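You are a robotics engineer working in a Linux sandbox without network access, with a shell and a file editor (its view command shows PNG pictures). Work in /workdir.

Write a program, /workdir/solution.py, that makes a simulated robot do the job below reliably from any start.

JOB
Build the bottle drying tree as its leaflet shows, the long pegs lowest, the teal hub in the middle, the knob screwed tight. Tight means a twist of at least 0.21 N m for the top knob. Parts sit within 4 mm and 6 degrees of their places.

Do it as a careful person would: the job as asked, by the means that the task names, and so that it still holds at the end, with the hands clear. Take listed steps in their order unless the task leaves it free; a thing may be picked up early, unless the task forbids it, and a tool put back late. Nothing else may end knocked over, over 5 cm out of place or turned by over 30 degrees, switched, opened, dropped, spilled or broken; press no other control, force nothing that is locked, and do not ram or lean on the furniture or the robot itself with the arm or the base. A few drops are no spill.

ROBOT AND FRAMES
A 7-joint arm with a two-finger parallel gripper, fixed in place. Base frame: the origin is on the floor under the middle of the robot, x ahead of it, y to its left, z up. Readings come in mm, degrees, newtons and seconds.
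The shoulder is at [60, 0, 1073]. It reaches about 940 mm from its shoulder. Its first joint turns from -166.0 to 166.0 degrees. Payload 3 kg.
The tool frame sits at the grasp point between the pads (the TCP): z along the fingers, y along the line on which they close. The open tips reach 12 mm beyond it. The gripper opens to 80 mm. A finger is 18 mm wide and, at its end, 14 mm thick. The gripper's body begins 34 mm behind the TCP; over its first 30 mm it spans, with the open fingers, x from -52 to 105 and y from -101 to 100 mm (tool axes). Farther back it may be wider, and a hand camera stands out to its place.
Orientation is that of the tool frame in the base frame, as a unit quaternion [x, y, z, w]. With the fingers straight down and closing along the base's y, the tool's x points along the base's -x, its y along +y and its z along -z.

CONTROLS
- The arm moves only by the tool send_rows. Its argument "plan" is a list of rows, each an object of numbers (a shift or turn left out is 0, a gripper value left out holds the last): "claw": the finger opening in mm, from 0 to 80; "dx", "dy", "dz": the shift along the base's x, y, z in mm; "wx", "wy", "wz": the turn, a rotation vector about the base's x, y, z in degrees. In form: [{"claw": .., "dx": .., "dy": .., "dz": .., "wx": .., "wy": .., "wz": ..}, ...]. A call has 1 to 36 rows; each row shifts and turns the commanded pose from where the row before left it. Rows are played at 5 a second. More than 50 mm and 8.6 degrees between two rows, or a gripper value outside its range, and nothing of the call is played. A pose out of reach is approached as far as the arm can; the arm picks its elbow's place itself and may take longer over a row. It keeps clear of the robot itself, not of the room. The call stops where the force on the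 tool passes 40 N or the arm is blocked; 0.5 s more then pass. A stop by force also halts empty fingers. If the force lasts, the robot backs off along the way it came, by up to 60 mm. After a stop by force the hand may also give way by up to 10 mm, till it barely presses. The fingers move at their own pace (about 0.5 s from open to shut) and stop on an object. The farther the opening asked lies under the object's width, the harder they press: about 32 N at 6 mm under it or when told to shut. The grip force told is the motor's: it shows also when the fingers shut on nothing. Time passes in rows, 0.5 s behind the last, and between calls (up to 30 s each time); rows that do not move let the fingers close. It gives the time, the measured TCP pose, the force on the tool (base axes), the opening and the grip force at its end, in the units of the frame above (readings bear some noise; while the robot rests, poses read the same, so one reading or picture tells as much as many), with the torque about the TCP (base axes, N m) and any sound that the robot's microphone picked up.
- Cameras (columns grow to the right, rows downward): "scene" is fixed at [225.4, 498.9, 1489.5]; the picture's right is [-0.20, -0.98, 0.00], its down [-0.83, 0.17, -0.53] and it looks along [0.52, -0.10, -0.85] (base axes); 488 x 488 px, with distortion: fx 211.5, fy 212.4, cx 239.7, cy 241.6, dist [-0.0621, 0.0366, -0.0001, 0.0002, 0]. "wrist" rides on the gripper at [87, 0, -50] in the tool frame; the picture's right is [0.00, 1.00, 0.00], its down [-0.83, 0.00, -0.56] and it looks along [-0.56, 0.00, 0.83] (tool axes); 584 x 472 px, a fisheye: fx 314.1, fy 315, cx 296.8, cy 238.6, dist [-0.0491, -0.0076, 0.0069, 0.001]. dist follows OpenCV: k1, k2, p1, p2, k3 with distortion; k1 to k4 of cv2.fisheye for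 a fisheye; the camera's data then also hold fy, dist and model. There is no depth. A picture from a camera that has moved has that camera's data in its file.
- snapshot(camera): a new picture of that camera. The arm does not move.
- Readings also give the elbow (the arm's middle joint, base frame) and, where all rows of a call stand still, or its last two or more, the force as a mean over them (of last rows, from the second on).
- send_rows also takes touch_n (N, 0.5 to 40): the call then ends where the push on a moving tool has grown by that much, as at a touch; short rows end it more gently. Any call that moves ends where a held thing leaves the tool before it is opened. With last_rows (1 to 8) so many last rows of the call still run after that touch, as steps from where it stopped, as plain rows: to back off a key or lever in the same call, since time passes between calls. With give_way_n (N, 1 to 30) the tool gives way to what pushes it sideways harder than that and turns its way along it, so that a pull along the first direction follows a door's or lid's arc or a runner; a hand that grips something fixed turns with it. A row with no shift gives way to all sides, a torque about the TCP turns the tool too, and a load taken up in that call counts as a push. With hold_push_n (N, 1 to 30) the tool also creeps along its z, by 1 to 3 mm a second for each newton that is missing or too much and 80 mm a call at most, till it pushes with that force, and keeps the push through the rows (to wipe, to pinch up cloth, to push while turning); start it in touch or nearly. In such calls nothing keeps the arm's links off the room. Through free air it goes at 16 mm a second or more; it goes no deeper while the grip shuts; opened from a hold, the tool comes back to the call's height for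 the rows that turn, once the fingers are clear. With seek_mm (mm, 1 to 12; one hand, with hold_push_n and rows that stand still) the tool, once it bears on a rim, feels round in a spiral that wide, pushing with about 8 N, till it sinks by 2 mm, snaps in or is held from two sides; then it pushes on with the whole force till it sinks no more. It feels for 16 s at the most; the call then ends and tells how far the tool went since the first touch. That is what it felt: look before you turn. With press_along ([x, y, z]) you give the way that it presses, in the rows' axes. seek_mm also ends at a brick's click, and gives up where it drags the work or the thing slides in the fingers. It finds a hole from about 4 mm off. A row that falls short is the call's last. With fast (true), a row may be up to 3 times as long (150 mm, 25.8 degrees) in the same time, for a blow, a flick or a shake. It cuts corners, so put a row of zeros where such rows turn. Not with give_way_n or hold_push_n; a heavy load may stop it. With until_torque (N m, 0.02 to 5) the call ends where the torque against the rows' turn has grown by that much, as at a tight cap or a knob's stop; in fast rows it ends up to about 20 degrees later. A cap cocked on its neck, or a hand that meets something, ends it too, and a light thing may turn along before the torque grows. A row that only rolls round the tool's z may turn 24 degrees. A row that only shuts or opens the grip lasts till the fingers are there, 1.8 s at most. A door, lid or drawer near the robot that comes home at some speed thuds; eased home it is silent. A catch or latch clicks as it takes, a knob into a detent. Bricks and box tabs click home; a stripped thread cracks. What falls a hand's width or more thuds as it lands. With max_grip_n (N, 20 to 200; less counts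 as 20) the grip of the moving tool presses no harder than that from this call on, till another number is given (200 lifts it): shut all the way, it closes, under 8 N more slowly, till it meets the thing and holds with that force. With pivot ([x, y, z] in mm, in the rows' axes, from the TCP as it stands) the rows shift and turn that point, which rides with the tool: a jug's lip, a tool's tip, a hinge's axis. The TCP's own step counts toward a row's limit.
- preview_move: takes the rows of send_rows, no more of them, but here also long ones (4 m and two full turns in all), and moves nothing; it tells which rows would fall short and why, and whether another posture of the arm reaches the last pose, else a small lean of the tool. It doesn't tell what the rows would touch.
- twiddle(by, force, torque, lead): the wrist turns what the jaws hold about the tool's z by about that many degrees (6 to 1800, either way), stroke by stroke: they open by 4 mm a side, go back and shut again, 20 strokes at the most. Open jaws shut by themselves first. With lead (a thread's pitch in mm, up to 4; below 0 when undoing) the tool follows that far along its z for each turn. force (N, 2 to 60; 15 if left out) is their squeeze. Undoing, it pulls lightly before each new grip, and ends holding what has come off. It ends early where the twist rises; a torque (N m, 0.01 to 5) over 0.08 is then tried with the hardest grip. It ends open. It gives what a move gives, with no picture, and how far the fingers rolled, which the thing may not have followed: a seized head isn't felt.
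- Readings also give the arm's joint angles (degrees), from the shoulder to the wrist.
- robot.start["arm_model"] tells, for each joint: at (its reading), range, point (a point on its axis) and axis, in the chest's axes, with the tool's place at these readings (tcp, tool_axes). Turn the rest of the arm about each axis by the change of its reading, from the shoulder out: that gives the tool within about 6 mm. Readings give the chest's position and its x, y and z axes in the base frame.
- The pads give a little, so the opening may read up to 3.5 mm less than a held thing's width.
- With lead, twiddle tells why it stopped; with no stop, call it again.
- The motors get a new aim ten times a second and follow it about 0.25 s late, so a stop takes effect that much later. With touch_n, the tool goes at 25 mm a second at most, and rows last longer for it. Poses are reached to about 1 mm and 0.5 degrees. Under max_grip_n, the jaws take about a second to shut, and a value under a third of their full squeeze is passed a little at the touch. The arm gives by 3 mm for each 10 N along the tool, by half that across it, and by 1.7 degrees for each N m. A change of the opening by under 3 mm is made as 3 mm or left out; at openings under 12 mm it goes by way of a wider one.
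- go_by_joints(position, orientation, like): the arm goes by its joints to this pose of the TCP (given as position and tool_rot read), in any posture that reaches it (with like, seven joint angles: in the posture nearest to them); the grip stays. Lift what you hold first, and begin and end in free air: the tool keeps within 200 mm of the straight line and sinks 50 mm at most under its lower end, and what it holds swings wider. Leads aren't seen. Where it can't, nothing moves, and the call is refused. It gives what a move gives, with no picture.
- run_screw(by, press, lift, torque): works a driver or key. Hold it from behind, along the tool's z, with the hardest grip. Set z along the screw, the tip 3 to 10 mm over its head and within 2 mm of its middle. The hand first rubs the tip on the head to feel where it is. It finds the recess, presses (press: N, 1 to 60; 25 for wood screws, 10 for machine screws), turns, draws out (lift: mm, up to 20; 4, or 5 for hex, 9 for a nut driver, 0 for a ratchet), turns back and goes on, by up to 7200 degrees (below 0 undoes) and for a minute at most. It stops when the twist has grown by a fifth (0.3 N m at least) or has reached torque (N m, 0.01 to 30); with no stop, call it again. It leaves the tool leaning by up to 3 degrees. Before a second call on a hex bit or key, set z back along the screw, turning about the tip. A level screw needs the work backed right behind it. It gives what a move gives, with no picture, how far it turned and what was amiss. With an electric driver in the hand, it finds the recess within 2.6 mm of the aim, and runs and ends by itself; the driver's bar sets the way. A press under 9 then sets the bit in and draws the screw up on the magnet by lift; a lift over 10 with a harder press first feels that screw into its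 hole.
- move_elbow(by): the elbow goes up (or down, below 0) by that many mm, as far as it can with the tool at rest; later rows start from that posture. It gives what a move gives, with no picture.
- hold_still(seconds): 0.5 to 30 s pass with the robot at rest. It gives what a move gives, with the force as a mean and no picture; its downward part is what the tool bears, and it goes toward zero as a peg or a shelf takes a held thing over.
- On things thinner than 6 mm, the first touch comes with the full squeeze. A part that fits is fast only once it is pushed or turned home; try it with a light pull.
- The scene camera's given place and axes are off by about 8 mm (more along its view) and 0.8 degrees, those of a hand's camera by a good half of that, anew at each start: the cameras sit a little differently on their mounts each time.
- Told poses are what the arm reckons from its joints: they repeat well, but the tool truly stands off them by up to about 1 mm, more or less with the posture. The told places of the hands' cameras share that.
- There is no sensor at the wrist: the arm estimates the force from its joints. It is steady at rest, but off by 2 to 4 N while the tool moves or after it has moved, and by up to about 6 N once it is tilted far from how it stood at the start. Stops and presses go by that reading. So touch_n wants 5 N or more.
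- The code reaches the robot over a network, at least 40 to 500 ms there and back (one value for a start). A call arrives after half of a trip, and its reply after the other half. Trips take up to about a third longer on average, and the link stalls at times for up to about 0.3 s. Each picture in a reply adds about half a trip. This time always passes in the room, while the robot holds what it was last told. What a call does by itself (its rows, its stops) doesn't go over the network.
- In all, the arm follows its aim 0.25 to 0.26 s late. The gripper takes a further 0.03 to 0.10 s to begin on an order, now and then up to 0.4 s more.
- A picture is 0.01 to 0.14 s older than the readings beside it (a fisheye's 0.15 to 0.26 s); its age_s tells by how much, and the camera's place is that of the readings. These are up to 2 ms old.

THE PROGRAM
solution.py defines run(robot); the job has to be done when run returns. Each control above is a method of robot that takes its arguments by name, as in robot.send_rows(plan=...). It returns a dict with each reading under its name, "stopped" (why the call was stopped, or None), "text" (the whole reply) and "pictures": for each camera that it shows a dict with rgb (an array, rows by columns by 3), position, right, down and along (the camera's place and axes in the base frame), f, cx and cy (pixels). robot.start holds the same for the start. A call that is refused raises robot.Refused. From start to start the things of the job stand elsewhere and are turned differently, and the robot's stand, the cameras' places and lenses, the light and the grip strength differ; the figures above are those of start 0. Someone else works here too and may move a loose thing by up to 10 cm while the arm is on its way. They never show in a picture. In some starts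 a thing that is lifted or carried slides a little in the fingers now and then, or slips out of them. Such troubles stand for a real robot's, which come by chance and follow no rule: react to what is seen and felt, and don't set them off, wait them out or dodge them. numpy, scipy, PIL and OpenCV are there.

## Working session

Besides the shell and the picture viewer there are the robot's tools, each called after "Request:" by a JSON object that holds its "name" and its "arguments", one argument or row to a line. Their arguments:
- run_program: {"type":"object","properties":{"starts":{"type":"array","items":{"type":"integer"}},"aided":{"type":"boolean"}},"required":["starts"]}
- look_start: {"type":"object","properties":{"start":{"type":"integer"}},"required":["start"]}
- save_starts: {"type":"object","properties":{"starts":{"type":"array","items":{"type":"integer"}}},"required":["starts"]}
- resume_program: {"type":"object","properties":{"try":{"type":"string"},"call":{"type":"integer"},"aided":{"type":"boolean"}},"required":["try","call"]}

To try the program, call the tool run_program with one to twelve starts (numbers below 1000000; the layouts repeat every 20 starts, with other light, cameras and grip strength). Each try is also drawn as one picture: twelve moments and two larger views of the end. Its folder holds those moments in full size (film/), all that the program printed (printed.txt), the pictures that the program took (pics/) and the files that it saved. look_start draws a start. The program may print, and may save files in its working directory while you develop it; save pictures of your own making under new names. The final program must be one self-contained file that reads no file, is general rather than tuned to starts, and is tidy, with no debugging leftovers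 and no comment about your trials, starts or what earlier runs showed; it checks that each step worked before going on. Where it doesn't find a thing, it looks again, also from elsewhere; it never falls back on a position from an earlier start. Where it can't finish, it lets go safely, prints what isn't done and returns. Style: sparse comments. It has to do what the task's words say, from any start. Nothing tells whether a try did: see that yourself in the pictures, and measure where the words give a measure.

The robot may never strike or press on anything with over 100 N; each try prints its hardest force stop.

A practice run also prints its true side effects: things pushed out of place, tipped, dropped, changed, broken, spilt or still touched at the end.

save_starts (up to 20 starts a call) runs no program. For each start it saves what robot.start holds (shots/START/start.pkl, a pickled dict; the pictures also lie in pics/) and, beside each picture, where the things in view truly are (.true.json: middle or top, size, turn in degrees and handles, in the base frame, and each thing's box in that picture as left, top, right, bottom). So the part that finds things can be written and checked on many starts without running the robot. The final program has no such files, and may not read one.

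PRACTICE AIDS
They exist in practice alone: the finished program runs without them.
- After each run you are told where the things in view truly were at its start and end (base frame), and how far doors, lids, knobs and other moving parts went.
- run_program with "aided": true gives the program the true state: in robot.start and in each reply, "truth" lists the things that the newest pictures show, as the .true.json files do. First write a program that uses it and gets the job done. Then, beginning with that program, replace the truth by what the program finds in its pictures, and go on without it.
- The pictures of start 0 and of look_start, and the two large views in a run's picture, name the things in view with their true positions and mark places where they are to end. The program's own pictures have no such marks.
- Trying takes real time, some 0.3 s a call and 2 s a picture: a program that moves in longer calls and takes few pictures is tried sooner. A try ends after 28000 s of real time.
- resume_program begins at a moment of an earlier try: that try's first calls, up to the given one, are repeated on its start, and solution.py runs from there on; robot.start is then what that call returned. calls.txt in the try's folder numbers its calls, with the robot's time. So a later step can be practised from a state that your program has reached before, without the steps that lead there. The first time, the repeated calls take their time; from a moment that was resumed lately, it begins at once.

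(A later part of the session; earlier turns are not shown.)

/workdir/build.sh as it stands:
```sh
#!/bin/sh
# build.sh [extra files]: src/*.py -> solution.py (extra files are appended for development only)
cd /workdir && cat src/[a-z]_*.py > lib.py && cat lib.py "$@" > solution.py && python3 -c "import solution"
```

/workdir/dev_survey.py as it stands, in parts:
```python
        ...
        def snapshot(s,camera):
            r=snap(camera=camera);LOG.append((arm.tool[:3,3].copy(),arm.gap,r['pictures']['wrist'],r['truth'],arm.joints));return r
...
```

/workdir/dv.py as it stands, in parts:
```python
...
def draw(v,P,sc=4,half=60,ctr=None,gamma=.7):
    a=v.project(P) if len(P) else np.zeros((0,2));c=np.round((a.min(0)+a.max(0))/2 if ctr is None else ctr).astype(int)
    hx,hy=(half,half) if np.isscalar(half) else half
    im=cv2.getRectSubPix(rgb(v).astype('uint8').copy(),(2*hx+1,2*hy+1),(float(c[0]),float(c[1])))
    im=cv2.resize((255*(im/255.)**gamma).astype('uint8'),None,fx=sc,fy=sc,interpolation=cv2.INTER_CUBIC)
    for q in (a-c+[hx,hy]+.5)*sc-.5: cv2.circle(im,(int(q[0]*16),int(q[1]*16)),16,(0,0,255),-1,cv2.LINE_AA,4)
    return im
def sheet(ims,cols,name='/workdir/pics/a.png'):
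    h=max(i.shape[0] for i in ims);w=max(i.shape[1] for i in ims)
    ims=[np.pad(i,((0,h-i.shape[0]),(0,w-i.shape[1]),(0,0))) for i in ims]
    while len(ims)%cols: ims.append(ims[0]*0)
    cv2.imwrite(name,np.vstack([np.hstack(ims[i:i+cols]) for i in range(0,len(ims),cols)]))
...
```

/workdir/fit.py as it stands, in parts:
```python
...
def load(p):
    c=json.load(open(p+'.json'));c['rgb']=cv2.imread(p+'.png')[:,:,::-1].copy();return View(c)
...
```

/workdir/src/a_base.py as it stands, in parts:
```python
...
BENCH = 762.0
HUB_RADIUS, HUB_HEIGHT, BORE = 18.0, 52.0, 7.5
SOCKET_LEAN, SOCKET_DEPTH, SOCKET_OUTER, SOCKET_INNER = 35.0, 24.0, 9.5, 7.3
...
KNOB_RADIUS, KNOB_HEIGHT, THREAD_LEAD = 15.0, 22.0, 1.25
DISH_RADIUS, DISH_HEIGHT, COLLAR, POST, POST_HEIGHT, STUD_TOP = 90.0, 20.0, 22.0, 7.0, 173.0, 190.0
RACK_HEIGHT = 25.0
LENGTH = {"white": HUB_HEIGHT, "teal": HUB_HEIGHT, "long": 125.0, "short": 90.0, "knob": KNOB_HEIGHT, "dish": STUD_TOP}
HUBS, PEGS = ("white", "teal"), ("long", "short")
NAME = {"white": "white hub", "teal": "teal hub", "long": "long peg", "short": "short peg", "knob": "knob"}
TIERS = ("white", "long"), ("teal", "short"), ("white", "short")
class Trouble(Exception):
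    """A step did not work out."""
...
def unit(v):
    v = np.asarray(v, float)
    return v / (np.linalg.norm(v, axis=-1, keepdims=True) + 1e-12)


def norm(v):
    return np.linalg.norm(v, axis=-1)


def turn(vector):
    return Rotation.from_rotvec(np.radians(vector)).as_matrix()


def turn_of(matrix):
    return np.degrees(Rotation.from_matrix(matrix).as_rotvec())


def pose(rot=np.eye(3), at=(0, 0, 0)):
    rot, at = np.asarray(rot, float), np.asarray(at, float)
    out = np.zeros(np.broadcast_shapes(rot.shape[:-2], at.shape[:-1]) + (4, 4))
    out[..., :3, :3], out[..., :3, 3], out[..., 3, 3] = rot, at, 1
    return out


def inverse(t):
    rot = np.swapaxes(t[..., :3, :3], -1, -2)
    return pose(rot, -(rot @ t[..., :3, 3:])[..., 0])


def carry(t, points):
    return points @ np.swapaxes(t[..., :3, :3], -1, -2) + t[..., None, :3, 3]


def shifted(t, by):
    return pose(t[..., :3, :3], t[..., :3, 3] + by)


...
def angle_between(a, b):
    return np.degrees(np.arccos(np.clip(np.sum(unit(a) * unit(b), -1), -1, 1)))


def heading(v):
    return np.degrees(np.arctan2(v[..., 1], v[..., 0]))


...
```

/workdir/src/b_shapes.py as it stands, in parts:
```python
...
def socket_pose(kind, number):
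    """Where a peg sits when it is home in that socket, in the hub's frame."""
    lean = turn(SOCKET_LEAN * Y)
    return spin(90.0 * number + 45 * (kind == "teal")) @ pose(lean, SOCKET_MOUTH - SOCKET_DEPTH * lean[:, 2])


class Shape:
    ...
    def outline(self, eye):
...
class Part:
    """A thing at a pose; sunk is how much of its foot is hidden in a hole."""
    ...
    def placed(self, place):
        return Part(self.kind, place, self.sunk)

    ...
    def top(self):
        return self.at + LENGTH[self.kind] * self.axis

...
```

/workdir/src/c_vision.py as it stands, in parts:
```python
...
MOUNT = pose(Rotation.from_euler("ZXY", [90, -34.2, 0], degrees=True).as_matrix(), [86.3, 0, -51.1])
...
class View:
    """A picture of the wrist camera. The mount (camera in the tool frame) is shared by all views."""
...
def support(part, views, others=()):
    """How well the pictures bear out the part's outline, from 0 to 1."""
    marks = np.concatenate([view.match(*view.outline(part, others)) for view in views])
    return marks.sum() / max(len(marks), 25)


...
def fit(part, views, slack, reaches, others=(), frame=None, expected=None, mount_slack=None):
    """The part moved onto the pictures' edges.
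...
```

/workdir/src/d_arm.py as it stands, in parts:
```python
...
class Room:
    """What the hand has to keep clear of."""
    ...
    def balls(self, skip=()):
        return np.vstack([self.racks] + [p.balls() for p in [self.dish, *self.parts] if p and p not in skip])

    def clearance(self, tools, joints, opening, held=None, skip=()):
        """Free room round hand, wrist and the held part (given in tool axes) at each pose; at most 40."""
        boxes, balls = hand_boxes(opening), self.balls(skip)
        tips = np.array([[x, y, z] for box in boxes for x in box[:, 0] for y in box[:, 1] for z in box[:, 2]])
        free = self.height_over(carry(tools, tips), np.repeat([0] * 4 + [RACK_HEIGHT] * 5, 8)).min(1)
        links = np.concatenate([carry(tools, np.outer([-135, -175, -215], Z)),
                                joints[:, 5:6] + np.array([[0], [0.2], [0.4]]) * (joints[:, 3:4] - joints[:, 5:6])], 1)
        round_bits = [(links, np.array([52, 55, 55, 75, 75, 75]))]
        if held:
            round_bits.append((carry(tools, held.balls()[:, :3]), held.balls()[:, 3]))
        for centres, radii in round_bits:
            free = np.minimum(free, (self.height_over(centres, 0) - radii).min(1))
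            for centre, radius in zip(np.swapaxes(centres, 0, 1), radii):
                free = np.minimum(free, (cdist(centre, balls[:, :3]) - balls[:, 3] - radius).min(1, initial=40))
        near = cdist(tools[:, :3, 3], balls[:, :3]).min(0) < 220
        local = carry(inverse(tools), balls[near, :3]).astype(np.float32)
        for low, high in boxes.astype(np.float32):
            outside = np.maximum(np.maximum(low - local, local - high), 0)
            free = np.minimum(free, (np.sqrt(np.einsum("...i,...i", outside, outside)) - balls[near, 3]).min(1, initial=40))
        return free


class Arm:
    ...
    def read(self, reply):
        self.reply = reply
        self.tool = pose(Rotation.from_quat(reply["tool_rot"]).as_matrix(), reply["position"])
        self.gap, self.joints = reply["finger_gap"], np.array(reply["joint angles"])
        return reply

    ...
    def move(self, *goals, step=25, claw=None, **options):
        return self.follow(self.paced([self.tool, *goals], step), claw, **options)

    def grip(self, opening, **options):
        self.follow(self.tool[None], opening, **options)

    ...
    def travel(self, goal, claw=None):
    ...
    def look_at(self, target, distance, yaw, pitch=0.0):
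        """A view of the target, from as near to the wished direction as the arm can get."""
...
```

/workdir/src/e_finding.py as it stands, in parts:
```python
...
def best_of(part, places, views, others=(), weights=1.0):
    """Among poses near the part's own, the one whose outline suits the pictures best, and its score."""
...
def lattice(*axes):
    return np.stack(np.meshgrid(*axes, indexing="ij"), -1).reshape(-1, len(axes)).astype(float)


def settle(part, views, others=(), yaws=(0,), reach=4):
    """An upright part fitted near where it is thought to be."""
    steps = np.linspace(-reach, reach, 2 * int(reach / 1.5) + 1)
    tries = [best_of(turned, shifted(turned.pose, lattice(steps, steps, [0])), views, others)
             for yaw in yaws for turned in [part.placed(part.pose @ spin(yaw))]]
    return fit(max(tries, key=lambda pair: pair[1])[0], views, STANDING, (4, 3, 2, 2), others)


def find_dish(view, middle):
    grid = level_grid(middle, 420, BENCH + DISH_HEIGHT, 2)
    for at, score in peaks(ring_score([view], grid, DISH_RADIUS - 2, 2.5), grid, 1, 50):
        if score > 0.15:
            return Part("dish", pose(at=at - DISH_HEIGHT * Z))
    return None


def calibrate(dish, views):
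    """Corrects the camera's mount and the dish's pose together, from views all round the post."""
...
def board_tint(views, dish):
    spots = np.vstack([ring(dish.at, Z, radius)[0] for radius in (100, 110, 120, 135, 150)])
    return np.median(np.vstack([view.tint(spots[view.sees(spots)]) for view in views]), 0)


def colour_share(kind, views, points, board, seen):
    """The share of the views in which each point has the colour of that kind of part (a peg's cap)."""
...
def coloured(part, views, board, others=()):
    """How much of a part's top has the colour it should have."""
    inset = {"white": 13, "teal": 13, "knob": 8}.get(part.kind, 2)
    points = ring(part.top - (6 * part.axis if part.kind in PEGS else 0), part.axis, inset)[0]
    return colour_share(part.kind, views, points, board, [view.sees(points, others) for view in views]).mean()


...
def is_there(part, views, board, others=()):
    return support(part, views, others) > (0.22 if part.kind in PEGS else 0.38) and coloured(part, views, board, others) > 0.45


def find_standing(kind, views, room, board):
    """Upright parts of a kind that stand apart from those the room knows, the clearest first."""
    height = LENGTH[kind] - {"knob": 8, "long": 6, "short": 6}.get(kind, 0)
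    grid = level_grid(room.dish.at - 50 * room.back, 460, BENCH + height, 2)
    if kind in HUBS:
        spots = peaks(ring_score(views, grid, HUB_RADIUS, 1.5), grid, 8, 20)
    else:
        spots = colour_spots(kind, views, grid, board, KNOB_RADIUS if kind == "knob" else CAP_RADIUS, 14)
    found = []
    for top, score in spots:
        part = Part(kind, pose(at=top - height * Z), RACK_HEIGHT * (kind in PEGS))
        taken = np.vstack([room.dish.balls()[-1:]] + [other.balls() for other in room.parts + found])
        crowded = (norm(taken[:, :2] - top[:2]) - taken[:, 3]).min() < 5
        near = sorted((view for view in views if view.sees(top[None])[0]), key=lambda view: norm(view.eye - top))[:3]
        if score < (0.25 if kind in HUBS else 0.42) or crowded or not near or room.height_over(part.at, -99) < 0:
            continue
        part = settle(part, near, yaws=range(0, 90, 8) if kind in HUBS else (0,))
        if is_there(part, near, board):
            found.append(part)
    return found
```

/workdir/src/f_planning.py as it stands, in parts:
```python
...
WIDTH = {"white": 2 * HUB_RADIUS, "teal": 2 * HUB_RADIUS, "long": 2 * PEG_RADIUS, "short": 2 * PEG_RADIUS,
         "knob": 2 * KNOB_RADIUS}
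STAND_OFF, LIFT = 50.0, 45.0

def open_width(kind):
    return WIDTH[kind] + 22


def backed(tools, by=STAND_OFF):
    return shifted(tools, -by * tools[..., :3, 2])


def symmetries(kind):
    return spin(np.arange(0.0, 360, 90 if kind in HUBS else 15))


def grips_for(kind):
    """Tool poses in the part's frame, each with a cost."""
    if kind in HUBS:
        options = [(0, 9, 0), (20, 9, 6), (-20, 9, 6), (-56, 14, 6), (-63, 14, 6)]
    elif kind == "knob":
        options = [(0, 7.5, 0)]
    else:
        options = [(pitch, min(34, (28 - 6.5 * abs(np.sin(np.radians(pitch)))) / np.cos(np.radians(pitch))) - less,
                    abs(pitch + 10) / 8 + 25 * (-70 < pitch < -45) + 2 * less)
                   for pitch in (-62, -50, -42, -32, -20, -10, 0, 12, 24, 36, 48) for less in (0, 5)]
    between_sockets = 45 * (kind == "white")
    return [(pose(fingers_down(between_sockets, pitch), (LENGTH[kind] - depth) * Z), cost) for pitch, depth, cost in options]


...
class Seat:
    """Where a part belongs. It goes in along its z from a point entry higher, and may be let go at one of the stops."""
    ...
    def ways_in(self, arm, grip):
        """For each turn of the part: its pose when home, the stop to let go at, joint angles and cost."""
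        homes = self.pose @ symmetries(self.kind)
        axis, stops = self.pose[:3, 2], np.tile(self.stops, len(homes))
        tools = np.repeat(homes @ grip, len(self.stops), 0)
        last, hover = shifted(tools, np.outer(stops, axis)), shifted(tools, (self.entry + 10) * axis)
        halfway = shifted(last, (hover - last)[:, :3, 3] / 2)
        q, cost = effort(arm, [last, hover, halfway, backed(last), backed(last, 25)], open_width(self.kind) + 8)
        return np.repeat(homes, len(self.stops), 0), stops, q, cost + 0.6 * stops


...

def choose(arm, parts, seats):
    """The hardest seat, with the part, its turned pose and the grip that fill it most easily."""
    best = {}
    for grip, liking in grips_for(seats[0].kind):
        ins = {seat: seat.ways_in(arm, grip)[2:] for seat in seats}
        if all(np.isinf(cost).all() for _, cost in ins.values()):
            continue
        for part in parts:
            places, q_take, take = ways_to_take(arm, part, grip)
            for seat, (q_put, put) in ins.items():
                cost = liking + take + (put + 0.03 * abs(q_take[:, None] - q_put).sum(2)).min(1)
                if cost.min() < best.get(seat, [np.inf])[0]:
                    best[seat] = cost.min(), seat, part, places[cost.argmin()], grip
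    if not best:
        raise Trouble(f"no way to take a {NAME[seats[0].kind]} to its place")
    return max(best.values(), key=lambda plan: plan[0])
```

```bash
cd /workdir && python3 - <<'EOF'
s=open('src/d_arm.py').read()
s=s.replace("np.repeat([0] * 4 + [RACK_HEIGHT] * 5, 8)","np.repeat([-8] * 4 + [5] * 5, 8)")
open('src/d_arm.py','w').write(s)
s=open('src/e_finding.py').read()
s=s.replace("if score > 0.15:","if score > 0.28:")
s=s.replace('''        taken = np.vstack([room.dish.balls()[-1:]] + [other.balls() for other in room.parts + found])
        crowded = (norm(taken[:, :2] - top[:2]) - taken[:, 3]).min() < 5
''','''        taken = np.vstack([other.balls() for other in [room.dish, *room.parts, *found]])
        crowded = (norm(taken[:, :3] - top) - taken[:, 3]).min() < (6 if kind in PEGS else 12)
''')
s+='''

def find_in_hand(held, view, board):
    """The held part (in tool axes) where the picture shows it now, or None."""
    part, results = held.placed(view.tool @ held.pose), []
    down, across, swing = lattice(np.arange(-4, 40, 1.5), np.arange(-9, 9.1, 1.5), np.arange(-18, 18.1, 2)).T
    slid = pose(at=np.outer(-down, held.axis) + np.outer(across, np.cross(Y, held.axis)))
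    places = view.tool @ pose(turn(np.outer(swing, Y))) @ slid @ held.pose
    weights = np.exp(-(across / 14) ** 2 - (swing / 40) ** 2)
    if held.kind in PEGS:
        caps = carry(places, np.outer(LENGTH[held.kind] - np.array([0, 5, 10, 27]), Z))
        share = colour_share(held.kind, [view], caps, board, [1.0])
        weights *= 0.1 + share[:, 1:3].min(1) * (1 - 0.7 * share[:, 3])
    for start, slack, bonus in ((part, [1.5, 0.7, 1.5, 0.5, 1, 1], 0.04),
                                (best_of(part, places, [view], weights=weights)[0], [3, 0.7, 3, 0.5, 3, 2], 0)):
        found = fit(start, [view], slack, (5, 4, 3, 2, 2), frame=view.tool)
        if coloured(found, [view], board) > 0.4:
            results.append((support(found, [view]) + bonus, found))
    quality, found = max(results, key=lambda result: result[0], default=(0, None))
    return found.placed(inverse(view.tool) @ found.pose) if quality > 0.3 else None
'''
open('src/e_finding.py','w').write(s)
s=open('src/f_planning.py').read()
s=s.replace("def grips_for(kind):","def grips_for(kind, upright=False):").replace("options = [(0, 9, 0), (20, 9, 6), (-20, 9, 6), (-56, 14, 6), (-63, 14, 6)]","options = [(0, 9, 0), (0, 3, 15), (20, 8, 6), (-20, 8, 6), (-38, 10, 10), (-57, 14, 4)]")
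s=s.replace("options = [(0, 7.5, 0)]","options = [(0, 7.5, 0)] + [(pitch, 6, 10) for pitch in (-35, -20, 15) if not upright]")
s=s.replace('''        return np.repeat(homes, len(self.stops), 0), stops, q, cost + 0.6 * stops
''','''        cost, turns = cost.reshape(len(homes), -1), np.arange(len(homes))
        first = np.isfinite(cost).argmax(1)
        cost = np.minimum(cost[turns, first], cost[turns, np.minimum(first + 2, len(self.stops) - 1)] + 5)
        return homes, self.stops[first], q[turns * len(self.stops) + first], cost + 0.5 * self.stops[first]
''')
s=s.replace('''        axis, stops = self.pose[:3, 2], np.tile(self.stops, len(homes))
        tools = np.repeat(homes @ grip, len(self.stops), 0)
        last, hover = shifted(tools, np.outer(stops, axis)), shifted(tools, (self.entry + 10) * axis)
''','''        axis, tools = self.pose[:3, 2], np.repeat(homes @ grip, len(self.stops), 0)
        last = shifted(tools, np.outer(np.tile(self.stops, len(homes)), axis))
        hover = shifted(tools, (self.entry + HOVER) * axis)
''')
s=s.replace("STAND_OFF, LIFT = 50.0, 45.0","STAND_OFF, LIFT, HOVER = 50.0, 45.0, 10.0")
s=s.replace("def choose(arm, parts, seats):","def choose(arm, parts, seats, upright=False):").replace("grips_for(seats[0].kind):","grips_for(seats[0].kind, upright):")
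open('src/f_planning.py','w').write(s)
EOF
cat > src/g_job.py <<'EOF'


# ---------------------------------------------------------------- the job

ON_POST = [0.7, 0.7, 0.7, 0.5, 0.5, 4]


class Job:
    def __init__(self, robot):
        self.robot, self.room = robot, Room()
        self.arm = Arm(robot, self.room)
        self.board = None
        self.loose, self.hubs, self.pegs, self.knob = [], [], {}, None

    def refresh(self):
        self.room.parts = self.loose + self.hubs + list(self.pegs.values()) + [self.knob] * bool(self.knob)

    def around(self, part):
        return [other for other in [self.room.dish, *self.room.parts] if other is not part and norm(other.at - part.at) < 190]

    def spot(self, right, back, up=0.0):
        return self.room.dish.at + right * np.cross(self.room.back, Z) + back * self.room.back + up * Z

    # finding

    def find_base(self):
        arm, room = self.arm, self.room
        scene, foot = self.robot.start["pictures"]["scene"], arm.kinematics.shoulder * [1, 1, 0] + BENCH * Z
        aim = scene["position"] + np.multiply(scene["along"], (BENCH - scene["position"][2]) / scene["along"][2])
        for swing, reach in ((0, 600), (20, 640), (-20, 640), (0, 520), (45, 600), (-45, 600)):
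            yaw, room.dish = heading(aim - foot) + swing, None
            middle = foot + reach * turn(yaw * Z)[:, 0]
            room.dish = find_dish(arm.look_at(middle, 420, yaw), middle)
            if room.dish is None:
                continue
            room.back = unit(room.dish.at - foot)
            views = [arm.look_at(self.spot(0, 0, up), distance, heading(room.back) + yaw, pitch) for yaw, pitch, up, distance
                     in ((0, -8, 60, 280), (-65, -8, 120, 200), (0, -20, 170, 150), (65, -8, 120, 200), (0, 15, 110, 220))]
            room.dish, quality = calibrate(room.dish, views)
            if quality > 0.5:
                faces = (room.dish.pose @ symmetries("white"))[:, :3, 0]
                room.back = unit(faces[np.argmax(faces @ room.back)] * [1, 1, 0])
                self.board = board_tint(views, room.dish)
                return
            arm.mount[:] = MOUNT
        raise Trouble("the base was not found")

    def missing(self, kind):
        wanted = sum((hub == kind) + 4 * (peg == kind) for hub, peg in TIERS) + (kind == "knob")
        return wanted - sum(part.kind == kind for part in self.room.parts + [self.arm.held] * bool(self.arm.held))

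    def survey(self):
        """Finds the parts that are not accounted for."""
        for back, yaw, pitch, distance in ((-70, 0, -10, 350), (-30, 40, -20, 300), (-150, -40, -15, 380)):
            views = [self.arm.look_at(self.spot(right, back), distance, heading(self.room.back) + yaw, pitch)
                     for right in (-270, -100, 100, 270)]
            for kind in NAME:
                if self.missing(kind):
                    self.loose += find_standing(kind, views, self.room, self.board)[:self.missing(kind)]
                    self.refresh()
            racks = [[*(part.at + 10 * Z), 26] for part in self.loose if part.sunk]
            self.room.racks = np.unique(np.vstack([self.room.racks, *racks]), axis=0)
            if not any(map(self.missing, NAME)):
                return

    # handling

    def take(self, part, place, grip):
        arm, part.pose = self.arm, place
        arm.travel(backed(place @ grip), open_width(part.kind))
        view, others = arm.view(), self.around(part)
        seen = settle(part, [view], others, (-6, 0, 6) if part.kind in HUBS else (0,), 6)
        if not is_there(seen, [view], self.board, others):
            self.loose.remove(part)
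            raise Trouble(f"the {NAME[part.kind]} is no longer where it was")
        part.pose = seen.pose
        goal = part.pose @ grip
        if arm.move(backed(goal, 40), goal, step=5, touch_n=14):
            arm.move(backed(arm.tool))
            self.loose.remove(part)
            raise Trouble(f"something is in the way to the {NAME[part.kind]}")
        arm.grip(0)
        self.loose.remove(part)
        self.refresh()
        if abs(arm.gap - WIDTH[part.kind]) > 4:
            arm.grip(open_width(part.kind))
            arm.move(backed(arm.tool))
            raise Trouble(f"the fingers missed the {NAME[part.kind]}")
        arm.held = Part(part.kind, inverse(arm.tool) @ part.pose)
        arm.move(shifted(arm.tool, LIFT * Z), step=12)
        self.check_hand()

    def check_hand(self):
        """Looks how the held part sits in the fingers."""
        arm = self.arm
        kind, view = arm.held.kind, arm.view()
        if arm.gap < WIDTH[kind] - 6:
            arm.held = None
            raise Trouble(f"the {NAME[kind]} slipped out of the fingers")
        arm.held = find_in_hand(arm.held, view, self.board) or arm.held
        return view

    def bring(self, seat):
        """Carries the held part to just over its seat. Returns its pose when home, the stop and a view."""
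        arm = self.arm
        homes, stops, q, cost = seat.ways_in(arm, inverse(arm.held.pose))
        best = np.argmin(cost + 0.03 * abs(q - arm.joints).sum(1))
        if np.isinf(cost[best]):
            raise Trouble(f"the {NAME[seat.kind]} cannot be put in as it is held")
        arm.travel(self.tool_for(homes[best], seat.entry + HOVER))
        return homes[best], stops[best], self.check_hand()

    def tool_for(self, home, height):
        return home @ pose(at=height * Z) @ inverse(self.arm.held.pose)

    def height_over(self, home):
        return (inverse(home) @ self.arm.tool @ self.arm.held.pose)[2, 3]

    def let_go(self):
        arm = self.arm
        opening, arm.held = open_width(arm.held.kind) + 8, None
        arm.grip(opening)

    # steps

    def hub_seat(self, level):
        height = COLLAR + level * HUB_HEIGHT
        return Seat(TIERS[level][0], shifted(self.room.dish.pose, height * Z), STUD_TOP - height,
                    np.arange(0, STUD_TOP - height - 30, 3))

    def mount_hub(self, level):
        arm, seat = self.arm, self.hub_seat(level)
        self.take(*choose(arm, [part for part in self.loose if part.kind == seat.kind], [seat])[2:])
        home, stop, _ = self.bring(seat)
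        arm.move(self.tool_for(home, seat.entry + 2), step=5)
        stopped = arm.move(self.tool_for(home, seat.entry - 28), step=2.5, touch_n=12)
        note('hub on', stopped, self.height_over(home) - seat.entry, arm.reply['ft_force'])
        if not stopped:
            stopped = arm.move(self.tool_for(home, stop), step=4, touch_n=15)
            note('hub down', stopped, self.height_over(home), stop, arm.reply['ft_force'])
        self.let_go()
        arm.move(backed(arm.tool))
        view, hub = arm.view(), Part(seat.kind, home)
        hub = fit(hub, [view], ON_POST, (6, 4, 3, 2, 2), self.around(hub))
        note('hub seen', hub.at - home[:3, 3], turn_of(hub.pose[:3, :3] @ home[:3, :3].T), support(hub, [view], self.around(hub)))
        self.hubs.append(hub)

    def mount_peg(self, level):
        arm, hub, kind = self.arm, self.hubs[level], TIERS[level][1]
        seats = {Seat(kind, hub.pose @ socket_pose(hub.kind, number), SOCKET_DEPTH): number
                 for number in range(4) if (level, number) not in self.pegs}
        cost, seat, *how = choose(arm, [part for part in self.loose if part.kind == kind], list(seats))
        note('plan', level, seats[seat], cost, np.degrees(np.arctan2(-how[2][2, 0], -how[2][2, 2])))
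        self.take(*how)
        home, _, view = self.bring(seat)
        others = self.around(hub) + [arm.held.placed(view.tool @ arm.held.pose)]
        seen = fit(hub, [view], [1.5, 1.5, 1.5, 0.5, 0.5, 4], (6, 4, 3, 2, 2), others)
        note('hub seen', seen.at - hub.at, turn_of(seen.pose[:3, :3] @ self.room.dish.pose[:3, :3].T), support(seen, [view], others))
        home = seen.pose @ inverse(hub.pose) @ home
        arm.move(self.tool_for(home, SOCKET_DEPTH + 3), step=5)
        stopped = arm.move(self.tool_for(home, -4), step=2, touch_n=10)
        note('peg in', stopped, self.height_over(home), arm.reply['ft_force'])
        self.let_go()
        view, peg = arm.view(), Part(kind, home, SOCKET_DEPTH)
        peg = fit(peg, [view], [1, 1, 4, 2, 2, 0.01], (8, 6, 4, 3, 2, 2), self.around(peg))
        note('peg seen', (inverse(home) @ peg.pose)[:3, 3], angle_between(peg.axis, home[:3, 2]), support(peg, [view], self.around(peg)))
        arm.move(backed(arm.tool))
        self.pegs[level, seats[seat]] = peg

    def mount_knob(self):
        arm, seat = self.arm, Seat("knob", shifted(self.room.dish.pose, (COLLAR + 3 * HUB_HEIGHT) * Z), 12)
        self.take(*choose(arm, [part for part in self.loose if part.kind == "knob"], [seat], True)[2:])
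        home, _, view = self.bring(seat)
        stopped = arm.move(self.tool_for(home, 2), step=1.5, touch_n=7)
        note('knob on', stopped, self.height_over(home), arm.reply['ft_force'])
        arm.view()
        for _ in range(4):
            arm.read(self.robot.twiddle(by=1800, force=20, torque=0.3, lead=THREAD_LEAD))
            note('twiddle', arm.reply['text'], self.height_over(home))
            arm.view()
            if 'twist' in str(arm.reply['stopped']):
                break
        self.let_go()
        arm.move(backed(arm.tool))
        arm.view()

    def attempt(self, step, *arguments):
        for _ in range(4):
            try:
                if any(map(self.missing, NAME)):
                    self.survey()
                step(*arguments)
                self.refresh()
                return
            except Trouble as trouble:
                print(trouble)
                self.refresh()
        raise Trouble("gave up")

    def build(self):
        self.find_base()
        for level in range(3):
            self.attempt(self.mount_hub, level)
            for _ in range(4):
                self.attempt(self.mount_peg, level)
        self.attempt(self.mount_knob)
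        self.arm.look_at(self.spot(0, 0, 120), 300, heading(self.room.back), -10)


def run(robot):
    try:
        Job(robot).build()
    except Trouble as trouble:
        print("Not done:", trouble)
EOF
cat > dev_log.py <<'EOF'


# ---- development only
import pickle,time
np.set_printoptions(suppress=True,precision=1,linewidth=200)
_T0=time.time();_VIEWS=[];_JOB=[]
def note(*a):
    with open('notes.txt','a') as f:
        print('%4.0f %4.0f v%d'%(time.time()-_T0,_JOB[0].arm.reply['time_s'],len(_VIEWS)-1),*[('%.2f'%x if isinstance(x,float) else x) for x in a],file=f)
_view=Arm.view
def _logged_view(self):
    t=self.tool[:3,3].copy();r=self.robot.snapshot(camera='wrist');v=View(r['pictures']['wrist'],t,self.gap,self.mount);self.tool=v.tool
    j=_JOB[0];p=dict(r['pictures']['wrist'])
    _VIEWS.append(1);pickle.dump(dict(pic=p,tcp=t,gap=self.gap,mount=self.mount.copy(),held=self.held and (self.held.kind,self.held.pose),board=j.board,back=j.room.back,
        parts=[(q.kind,q.pose,q.sunk) for q in [j.room.dish]+j.room.parts if q],truth=r.get('truth')),open('views.pkl','ab'))
    return v
Arm.view=_logged_view
_read=Arm.read
def _logged_read(self,reply):
    r=_read(self,reply)
    if _JOB:
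        t=reply.get('text','');extra=[l for l in t.split('\n') if 'sound' in l or 'heard' in l]
        if reply.get('stopped') or extra: note('   !',str(reply.get('stopped'))[:200],extra,np.array(reply['ft_force']),self.tool[:3,3],self.gap)
    return r
Arm.read=_logged_read
_fih=find_in_hand
def find_in_hand(held,view,board):
    f=_fih(held,view,board)
    note('  hand',held.kind,*(('NONE',) if f is None else (f.at-held.at,f.top-held.top,'%.2f'%support(f.placed(view.tool@f.pose),[view]),_JOB[0].arm.gap)));return f
_init=Job.__init__
def _logged_init(self,robot): _init(self,robot);_JOB.append(self)
Job.__init__=_logged_init
EOF
./build.sh dev_log.py
```

```text
(no output)
```

Request:
{"name": "run_program", "arguments": {
  "starts": [0]
}}

```text
start 0: the program ran to its end; ended at 731 s after 245 calls; force stops 0; side effects: none; picture: runs/014_start0/film.png
truly, at the start (base frame, mm): long peg middle [293.0, 675.0, 824.0], turned -45.0 degrees; long peg middle [325.0, 644.0, 824.0], turned -45.0 degrees; long peg middle [325.0, 707.0, 824.0], turned -45.0 degrees; long peg middle [357.0, 675.0, 824.0], turned -45.0 degrees; peg hub middle [452.0, 644.0, 788.0], turned -45.0 degrees; short peg middle [654.0, 244.0, 807.0], turned -45.0 degrees; short peg middle [686.0, 212.0, 807.0], turned -45.0 degrees; short peg middle [686.0, 276.0, 807.0], turned -45.0 degrees; short peg middle [718.0, 244.0, 807.0], turned -45.0 degrees; peg hub middle [413.0, 423.0, 788.0], turned -26.0 degrees; short peg middle [718.0, 308.0, 807.0], turned -45.0 degrees; short peg middle [749.0, 276.0, 807.0], turned -45.0 degrees; short peg middle [749.0, 340.0, 807.0], turned -45.0 degrees; short peg middle [781.0, 308.0, 807.0], turned -45.0 degrees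; peg hub middle [350.0, 527.0, 788.0], turned -45.0 degrees; top knob middle [686.0, 413.0, 773.0], turned -54.0 degrees
truly, at the end (base frame, mm): long peg middle [609.0, 551.0, 845.0], turned -19.0 degrees; long peg middle [519.0, 553.0, 845.0], turned 16.0 degrees; long peg middle [516.0, 463.0, 845.0], turned -123.0 degrees; long peg middle [606.0, 461.0, 845.0], turned -109.0 degrees; peg hub middle [563.0, 507.0, 810.0], turned -47.0 degrees; short peg middle [615.0, 508.0, 883.0], turned -61.0 degrees; short peg middle [561.0, 560.0, 883.0], turned -75.0 degrees; short peg middle [563.0, 454.0, 883.0], turned -176.0 degrees; short peg middle [510.0, 506.0, 883.0], turned 88.0 degrees; peg hub middle [562.0, 507.0, 862.0], turned -44.0 degrees; short peg middle [524.0, 471.0, 935.0], turned 57.0 degrees; short peg middle [601.0, 543.0, 935.0], turned -75.0 degrees; short peg middle [527.0, 546.0, 935.0], turned 13.0 degrees; short peg middle [598.0, 468.0, 935.0], turned -61.0 degrees; peg hub middle [562.0, 507.0, 914.0], turned -47.0 degrees; top knob middle [562.0, 507.0, 951.0], turned -108.0 degrees
```

```bash
cd /workdir && cut -c1-420 runs/014_start0/notes.txt; cat runs/014_start0/printed.txt
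```

```text
  52   48 v11   hand white [0.3 0.5 0.3] [0.  0.7 0.3] 0.88 35.90
  60   54 v12   hand white [ 0.   0.1 -0.1] [ 0.1 -0.  -0.1] 0.78 35.90
  66   60 v12 hub on None -27.99 [0.2, -0.9, 0.8]
  73   64 v12 hub down None 96.60 96.00 [0.0, -1.7, -0.5]
  74   65 v12    ! None ['heard: thud'] [-0.3 -1.2 -0.1] [563.1 505.9 923.3] 65.90
  76   67 v13 hub seen [ 0.2 -0.1 -0.7] [-0. -0.  0.] 0.79
  81   67 v13 plan 0 3 39.09 -42.00
  96   83 v15   hand long [ 0.1  0.2 -0.3] [ 0.6 -0.1  0.2] 0.78 12.10
 102   88 v16   hand long [ 0.2 -0.  -0.2] [ 0.2 -0.  -0.1] 0.65 12.10
 102   88 v16 hub seen [-0.7  0.1 -0. ] [-0.   0.  88.9] 0.84
 112   95 v16 peg in None 1.79 [4.8, 3.0, 5.7]
 117   96 v17 peg seen [-0.4 -0.1  1.3] 0.75 0.39
 124   98 v17 plan 0 1 15.82 -32.00
 138  114 v19   hand long [0.4 0.3 0.1] [ 0.4 -0.6  0.1] 0.75 12.10
 146  120 v20   hand long [-0.2 -0.4  0. ] [0.  0.1 0.2] 0.73 11.70
 147  120 v20 hub seen [-0.9 -0.9 -0.1] [-0.2  0.  89.8] 0.71
 157  126 v20    ! stopped in row 18: the force on the tool changed by as much as was asked; the commanded pose now lies on the row's line, as far along as the tool got [] [-1.8  0.   0.7] [503.2 448.6 874.2] 11.70
 157  126 v20 peg in stopped in row 18: the force on the tool changed by as much as was asked; the commanded pose now lies on the row's line, as far along as the tool got 0.65 [-1.8, 0.0, 0.7]
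 160  127 v21 peg seen [-0.6  0.9 -2.2] 0.76 0.33
 165  129 v21 plan 0 2 7.50 0.00
 177  142 v23   hand long [-6.3 -0.3  0. ] [0.9 0.5 0.2] 0.69 12.10
 186  149 v24   hand long [5.7 0.5 0. ] [ 0.1 -0.  -0.2] 0.74 12.10
 186  149 v24 hub seen [-0.2  0.3 -0.4] [ 0.2 -0.2 89.1] 0.74
 197  157 v24    ! stopped in row 20: the force on the tool changed by as much as was asked; the commanded pose now lies on the row's line, as far along as the tool got [] [ 0.  -1.7  1.6] [619.2 446.9 874.4] 12.10
 197  157 v24 peg in stopped in row 20: the force on the tool changed by as much as was asked; the commanded pose now lies on the row's line, as far along as the tool got 1.51 [0.0, -1.7, 1.6]
 200  158 v25 peg seen [-0.1  1.1 -1.1] 1.42 0.63
 204  160 v25 plan 0 0 5.91 -10.00
 218  175 v27   hand long [-0.1 -0.1  0.2] [-0.1  0.1  0.2] 0.70 12.10
 223  179 v28   hand long [-0.   0.2  0.1] [-0.1  0.   0.1] 0.56 11.70
 223  179 v28 hub seen [-0.1 -0.   0. ] [ 0.1  0.  90.4] 0.65
 234  185 v28 peg in None 0.17 [-3.2, 3.9, 5.3]
 238  187 v29 peg seen [ 0.4  0.5 -1.6] 2.76 0.73
 254  201 v31   hand teal [0.  0.4 0. ] [0.1 0.4 0. ] 0.83 35.90
 260  206 v32   hand teal [-0.1  0.   0.1] [-0.1 -0.   0.1] 0.85 35.90
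 268  212 v32 hub on None -27.98 [0.9, -1.0, -0.5]
 277  216 v32 hub down None 42.22 42.00 [-2.9, -2.1, 0.1]
 283  219 v33 hub seen [-0.1 -0.1 -0.5] [0.1 0.  0.9] 0.78
 289  219 v33 plan 1 3 25.23 36.00
 305  236 v35   hand short [ 0.9  0.2 -0.7] [ 0.7  1.  -0.6] 0.67 12.10
 312  242 v36   hand short [ 0.6 -0.  -0.6] [-1.7  0.1  1.1] 0.66 12.10
 312  242 v36 hub seen [-0.3 -0.2 -0.9] [ 0.1 -0.1 90.9] 0.81
 326  249 v36 peg in None 0.54 [-0.6, 1.8, 6.7]
 330  250 v37 peg seen [0.6 0.1 1. ] 2.65 0.71
 338  252 v37 plan 1 2 29.79 36.00
 354  270 v39   hand short NONE
 360  275 v40   hand short [ 1.6  0.4 -1. ] [ 0.8 -0.3 -0.4] 0.63 11.70
 360  275 v40 hub seen [-0.1 -0.1 -0.5] [ 0.1 -0.1 91.8] 0.84
 374  282 v40 peg in None 0.21 [4.8, -2.6, 4.6]
 378  283 v41 peg seen [0.5 0.6 0.5] 2.65 0.67
 384  285 v41 plan 1 0 14.16 12.00
 398  300 v43   hand short [ 0.5  0.1 -0.1] [ 0.4  0.9 -0. ] 0.60 12.10
 405  307 v44   hand short NONE
 405  307 v44 hub seen [ 0.1 -0.2 -0.4] [ 0.1  0.  93.3] 0.69
 418  313 v44    ! stopped in row 18: the force on the tool changed by as much as was asked; the commanded pose now lies on the row's line, as far along as the tool got [] [-1.8  0.6  0.1] [500.1 502.1 898. ] 12.10
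 418  313 v44 peg in stopped in row 18: the force on the tool changed by as much as was asked; the commanded pose now lies on the row's line, as far along as the tool got 0.29 [-1.8, 0.6, 0.1]
 421  314 v45 peg seen [0.2 0.4 0.4] 1.58 0.73
 427  316 v45 plan 1 1 16.59 -10.00
 439  330 v47   hand short [-0.1 -0.1 -0.5] [ 0.1  0.  -0.5] 0.69 12.10
 446  336 v48   hand short [-0.1 -0.2  0.1] [-0.3  0.1  0.1] 0.69 12.10
 446  336 v48 hub seen [ 0.2  0.5 -0.5] [ 0.1  0.1 93.6] 0.66
 460  342 v48    ! stopped in row 18: the force on the tool changed by as much as was asked; the commanded pose now lies on the row's line, as far along as the tool got [] [-0.9 -3.2 -2.7] [566.6 444.3 898.8] 12.10
 460  342 v48 peg in stopped in row 18: the force on the tool changed by as much as was asked; the commanded pose now lies on the row's line, as far along as the tool got 1.39 [-0.9, -3.2, -2.7]
 463  343 v49 peg seen [-0.6 -0.1  0.8] 1.72 0.78
 478  356 v51   hand white [0.3 0.1 0.1] [ 0.2 -0.2  0.1] 0.85 35.90
 485  361 v52   hand white [ 0.  -0.1 -0. ] [ 0.  -0.1 -0. ] 0.81 35.90
 494  367 v52 hub on None -27.78 [-0.7, -3.4, -0.7]
 504  370 v52 hub down None -0.58 0.00 [-1.7, -2.5, 1.8]
 507  373 v53 hub seen [ 0.2 -0.1 -0.7] [-0.1  0.   0. ] 0.82
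 513  373 v53 plan 2 0 26.55 -42.00
 529  393 v55   hand short [ 0.3 -0.1 -0.5] [ 0.7 -0.1 -0.1] 0.79 12.10
 543  406 v56   hand short [ 0.2 -0.2 -0.3] [ 0.2  0.1 -0.2] 0.68 12.10
 543  406 v56 hub seen [0.3 0.1 0.3] [-0.   0.  -0.4] 0.82
 557  412 v56 peg in None 0.59 [3.0, 3.6, 5.4]
 561  414 v57 peg seen [ 0.3 -0.8  4.4] 2.29 0.68
 568  415 v57 plan 2 2 20.35 -32.00
 590  440 v59   hand short [ 0.3 -0.  -0.5] [ 0.3 -0.1 -0.5] 0.82 12.10
 598  447 v60   hand short [ 0.1 -0.3 -0.3] [ 0.4  0.  -0.2] 0.70 12.10
 598  447 v60 hub seen [-0.2  0.3  0.1] [ 0.1 -0.2  0.8] 0.70
 610  453 v60    ! stopped in row 17: the force on the tool changed by as much as was asked; the commanded pose now lies on the row's line, as far along as the tool got [] [-0.5 -0.9  0.1] [519.3 462.5 949.2] 11.70
 610  453 v60 peg in stopped in row 17: the force on the tool changed by as much as was asked; the commanded pose now lies on the row's line, as far along as the tool got 1.01 [-0.5, -0.9, 0.1]
 614  454 v61 peg seen [-0.3  0.3 -0.7] 1.75 0.72
 620  456 v61 plan 2 1 8.84 -10.00
 636  472 v63   hand short [-0.5  0.2 -0.2] [-0.4  0.6 -0.2] 0.69 11.70
 644  478 v64   hand short [-2.8  0.   3.5] [ 0.7 -0.1  4.2] 0.52 11.70
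 644  478 v64 hub seen [0.3 0.3 0.2] [-0.1  0.2  0.5] 0.77
 659  485 v64 peg in None -3.31 [-2.7, 0.5, 2.0]
 663  486 v65 peg seen [-0.2  0.8 -0.7] 2.36 0.69
 668  488 v65 plan 2 3 7.78 -10.00
 683  502 v67   hand short [-0.1  0.4 -0.4] [ 0.1  0.2 -0.3] 0.70 11.70
 689  506 v68   hand short [-0.3 -0.2  0.2] [-0.5  0.1  0.2] 0.64 11.70
 689  506 v68 hub seen [ 0.7 -0.2 -0. ] [-0.   0.1 -0.4] 0.67
 702  512 v68 peg in None 0.06 [3.2, -2.9, 5.5]
 707  514 v69 peg seen [-0.1 -0.7 -0.8] 1.05 0.71
 724  526 v71   hand knob [-3.   0.5  2. ] [-3.3  0.4  2. ] 0.42 30.40
 731  531 v72   hand knob NONE
 739  535 v72    ! stopped in row 16: the force on the tool changed by as much as was asked; the commanded pose now lies on the row's line, as far along as the tool got [] [ 0.3 -2.5 -0.6] [562.2 503.4 962.1] 30.00
 739  535 v72 knob on stopped in row 16: the force on the tool changed by as much as was asked; the commanded pose now lies on the row's line, as far along as the tool got 5.28 [0.3, -2.5, -0.6]
 881  598 v73 twiddle time_s: 598.5
position: [562.3, 507.6, 958.7]
tool_rot: [0.576, 0.818, -0.003, 0.005]
ft_force: [-0.9, -2.0, -1.5]
mean force: [-1.07, -2.0, -1.48]
moment: [0.23, -0.18, 0.0]
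finger_gap: 47.2
grasp_force: 0.1
joint angles: [51.9, 36.0, -8.3, 83.4, 4.8, 61.2, 113.1]
elbow: [225.0, 190.8, 1281.2]
chest position: [0.1, -0.0, 1073.0]
chest axes: [[1.0, 0.0, 0.0], [0.0, 1.0, 0.0], [0.0, 0.0, 1.0]]
fingers rolled: 1060.0
strokes: 7 1.90
1016  660 v74 twiddle time_s: 659.5
position: [562.2, 507.3, 955.9]
tool_rot: [0.506, 0.862, -0.009, 0.005]
ft_force: [-1.6, -1.4, 0.2]
mean force: [-1.58, -1.46, 0.15]
moment: [0.3, -0.22, 0.08]
finger_gap: 47.2
grasp_force: 0.1
joint angles: [48.6, 36.3, -4.2, 82.9, 1.9, 61.7, 105.2]
elbow: [231.9, 185.9, 1279.1]
chest position: [0.1, -0.0, 1073.0]
chest axes: [[1.0, 0.0, 0.0], [0.0, 1.0, 0.0], [0.0, 0.0, 1.0]]
fingers rolled: 890.0
strokes: 6 -0.89
1177  722 v75    ! the twist at the wrist rose to the torque asked for [] [-0.1 -0.7  1.2] [562.2 506.8 955.6] 46.40
1177  722 v75 twiddle time_s: 721.6
position: [562.2, 506.8, 955.6]
tool_rot: [0.999, -0.039, 0.0, 0.004]
ft_force: [-0.1, -0.7, 1.2]
mean force: [-0.35, -0.78, 0.85]
moment: [0.13, -0.12, 0.12]
finger_gap: 46.4
grasp_force: 0.1
joint angles: [19.2, 41.2, 34.8, 82.9, -25.1, 64.0, -117.0]
elbow: [289.0, 130.1, 1266.0]
chest position: [0.1, -0.0, 1073.0]
chest axes: [[1.0, 0.0, 0.0], [0.0, 1.0, 0.0], [0.0, 0.0, 1.0]]
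fingers rolled: 452.0
strokes: 7
stopped: the twist at the wrist rose to the torque asked for -1.23
```

View /workdir/runs/014_start0/film.png

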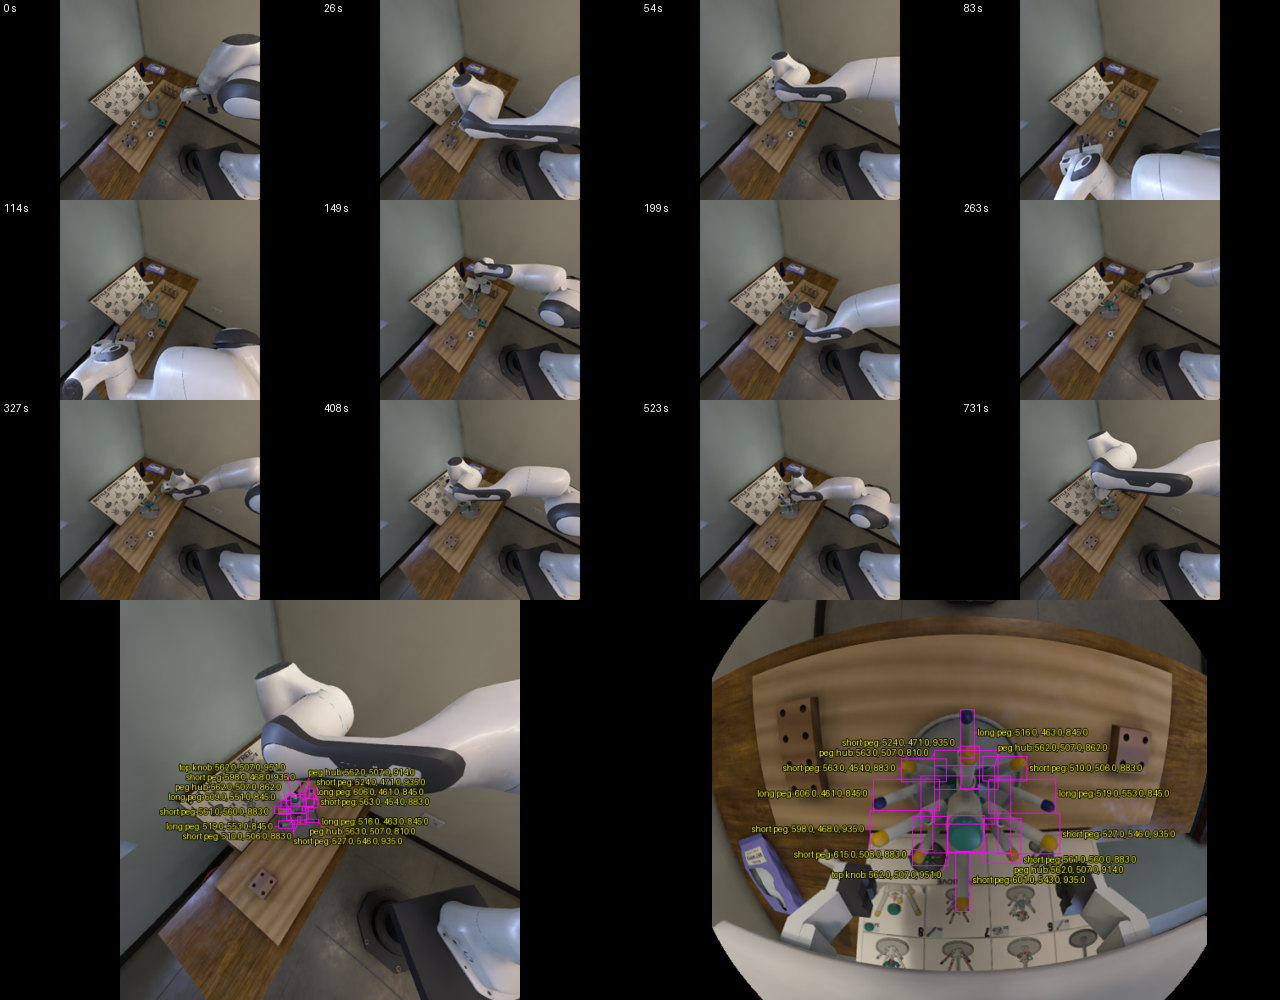

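```bash
cd /workdir
cat >> dv.py <<'EOF'
def stream(run):
    f=open(glob.glob(f'/workdir/runs/{run}*/views.pkl')[0],'rb');L=[]
    while True:
        try: L.append(pickle.load(f))
        except EOFError: return L
def V(d): return View(d['pic'],d['tcp'],d['gap'],d['mount'])
def parts(d): return [Part(*p) for p in d['parts']]
EOF
cat > t10.py <<'EOF'
from dv import *
L=stream('014');print(heading(L[20]['parts'][0][1][:3,0])%90, L[20]['parts'][0][1][:3,3]);ims=[]
for i in (23,39,44,64):
    d=L[i];v=V(d);h=Part(*d['held']);f=find_in_hand(h,v,d['board']);p=h.placed(v.tool@h.pose)
    print(i,support(p,[v]),coloured(p,[v],d['board']))
    ims.append(draw(v,v.outline(p)[0],2,(50,190),np.array([297,250])))
    if f: ims.append(draw(v,v.outline(f.placed(v.tool@f.pose))[0],2,(50,190),np.array([297,250])))
a=np.hstack(ims)
b=np.vstack([draw(V(L[i]),np.zeros((0,3)),3,(75,63),np.array([297,c])) for i,c in((71,335),(73,335))])
sheet([a],1);a=cv2.imread('pics/a.png');cv2.imwrite('pics/a.png',np.hstack([a,b]))
EOF
python3 t10.py; grep -o '"[a-z_ ]*":' shots/0/pics/000_scene.true.json | sort | uniq -c
```

```text
44.822839675447106 [561.86 506.   761.77]
23 0.5766520558736061 1.0
39 0.5846756819465662 0.010176002979278564
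44 0.692209008045586 0.0
64 0.6702677714830299 0.2001848816871643
     16 "box":
     16 "centre":
     16 "foot_top_z":
     16 "name":
     16 "size":
      1 "things":
     16 "tilt":
      1 "time_s":
     16 "yaw":
```

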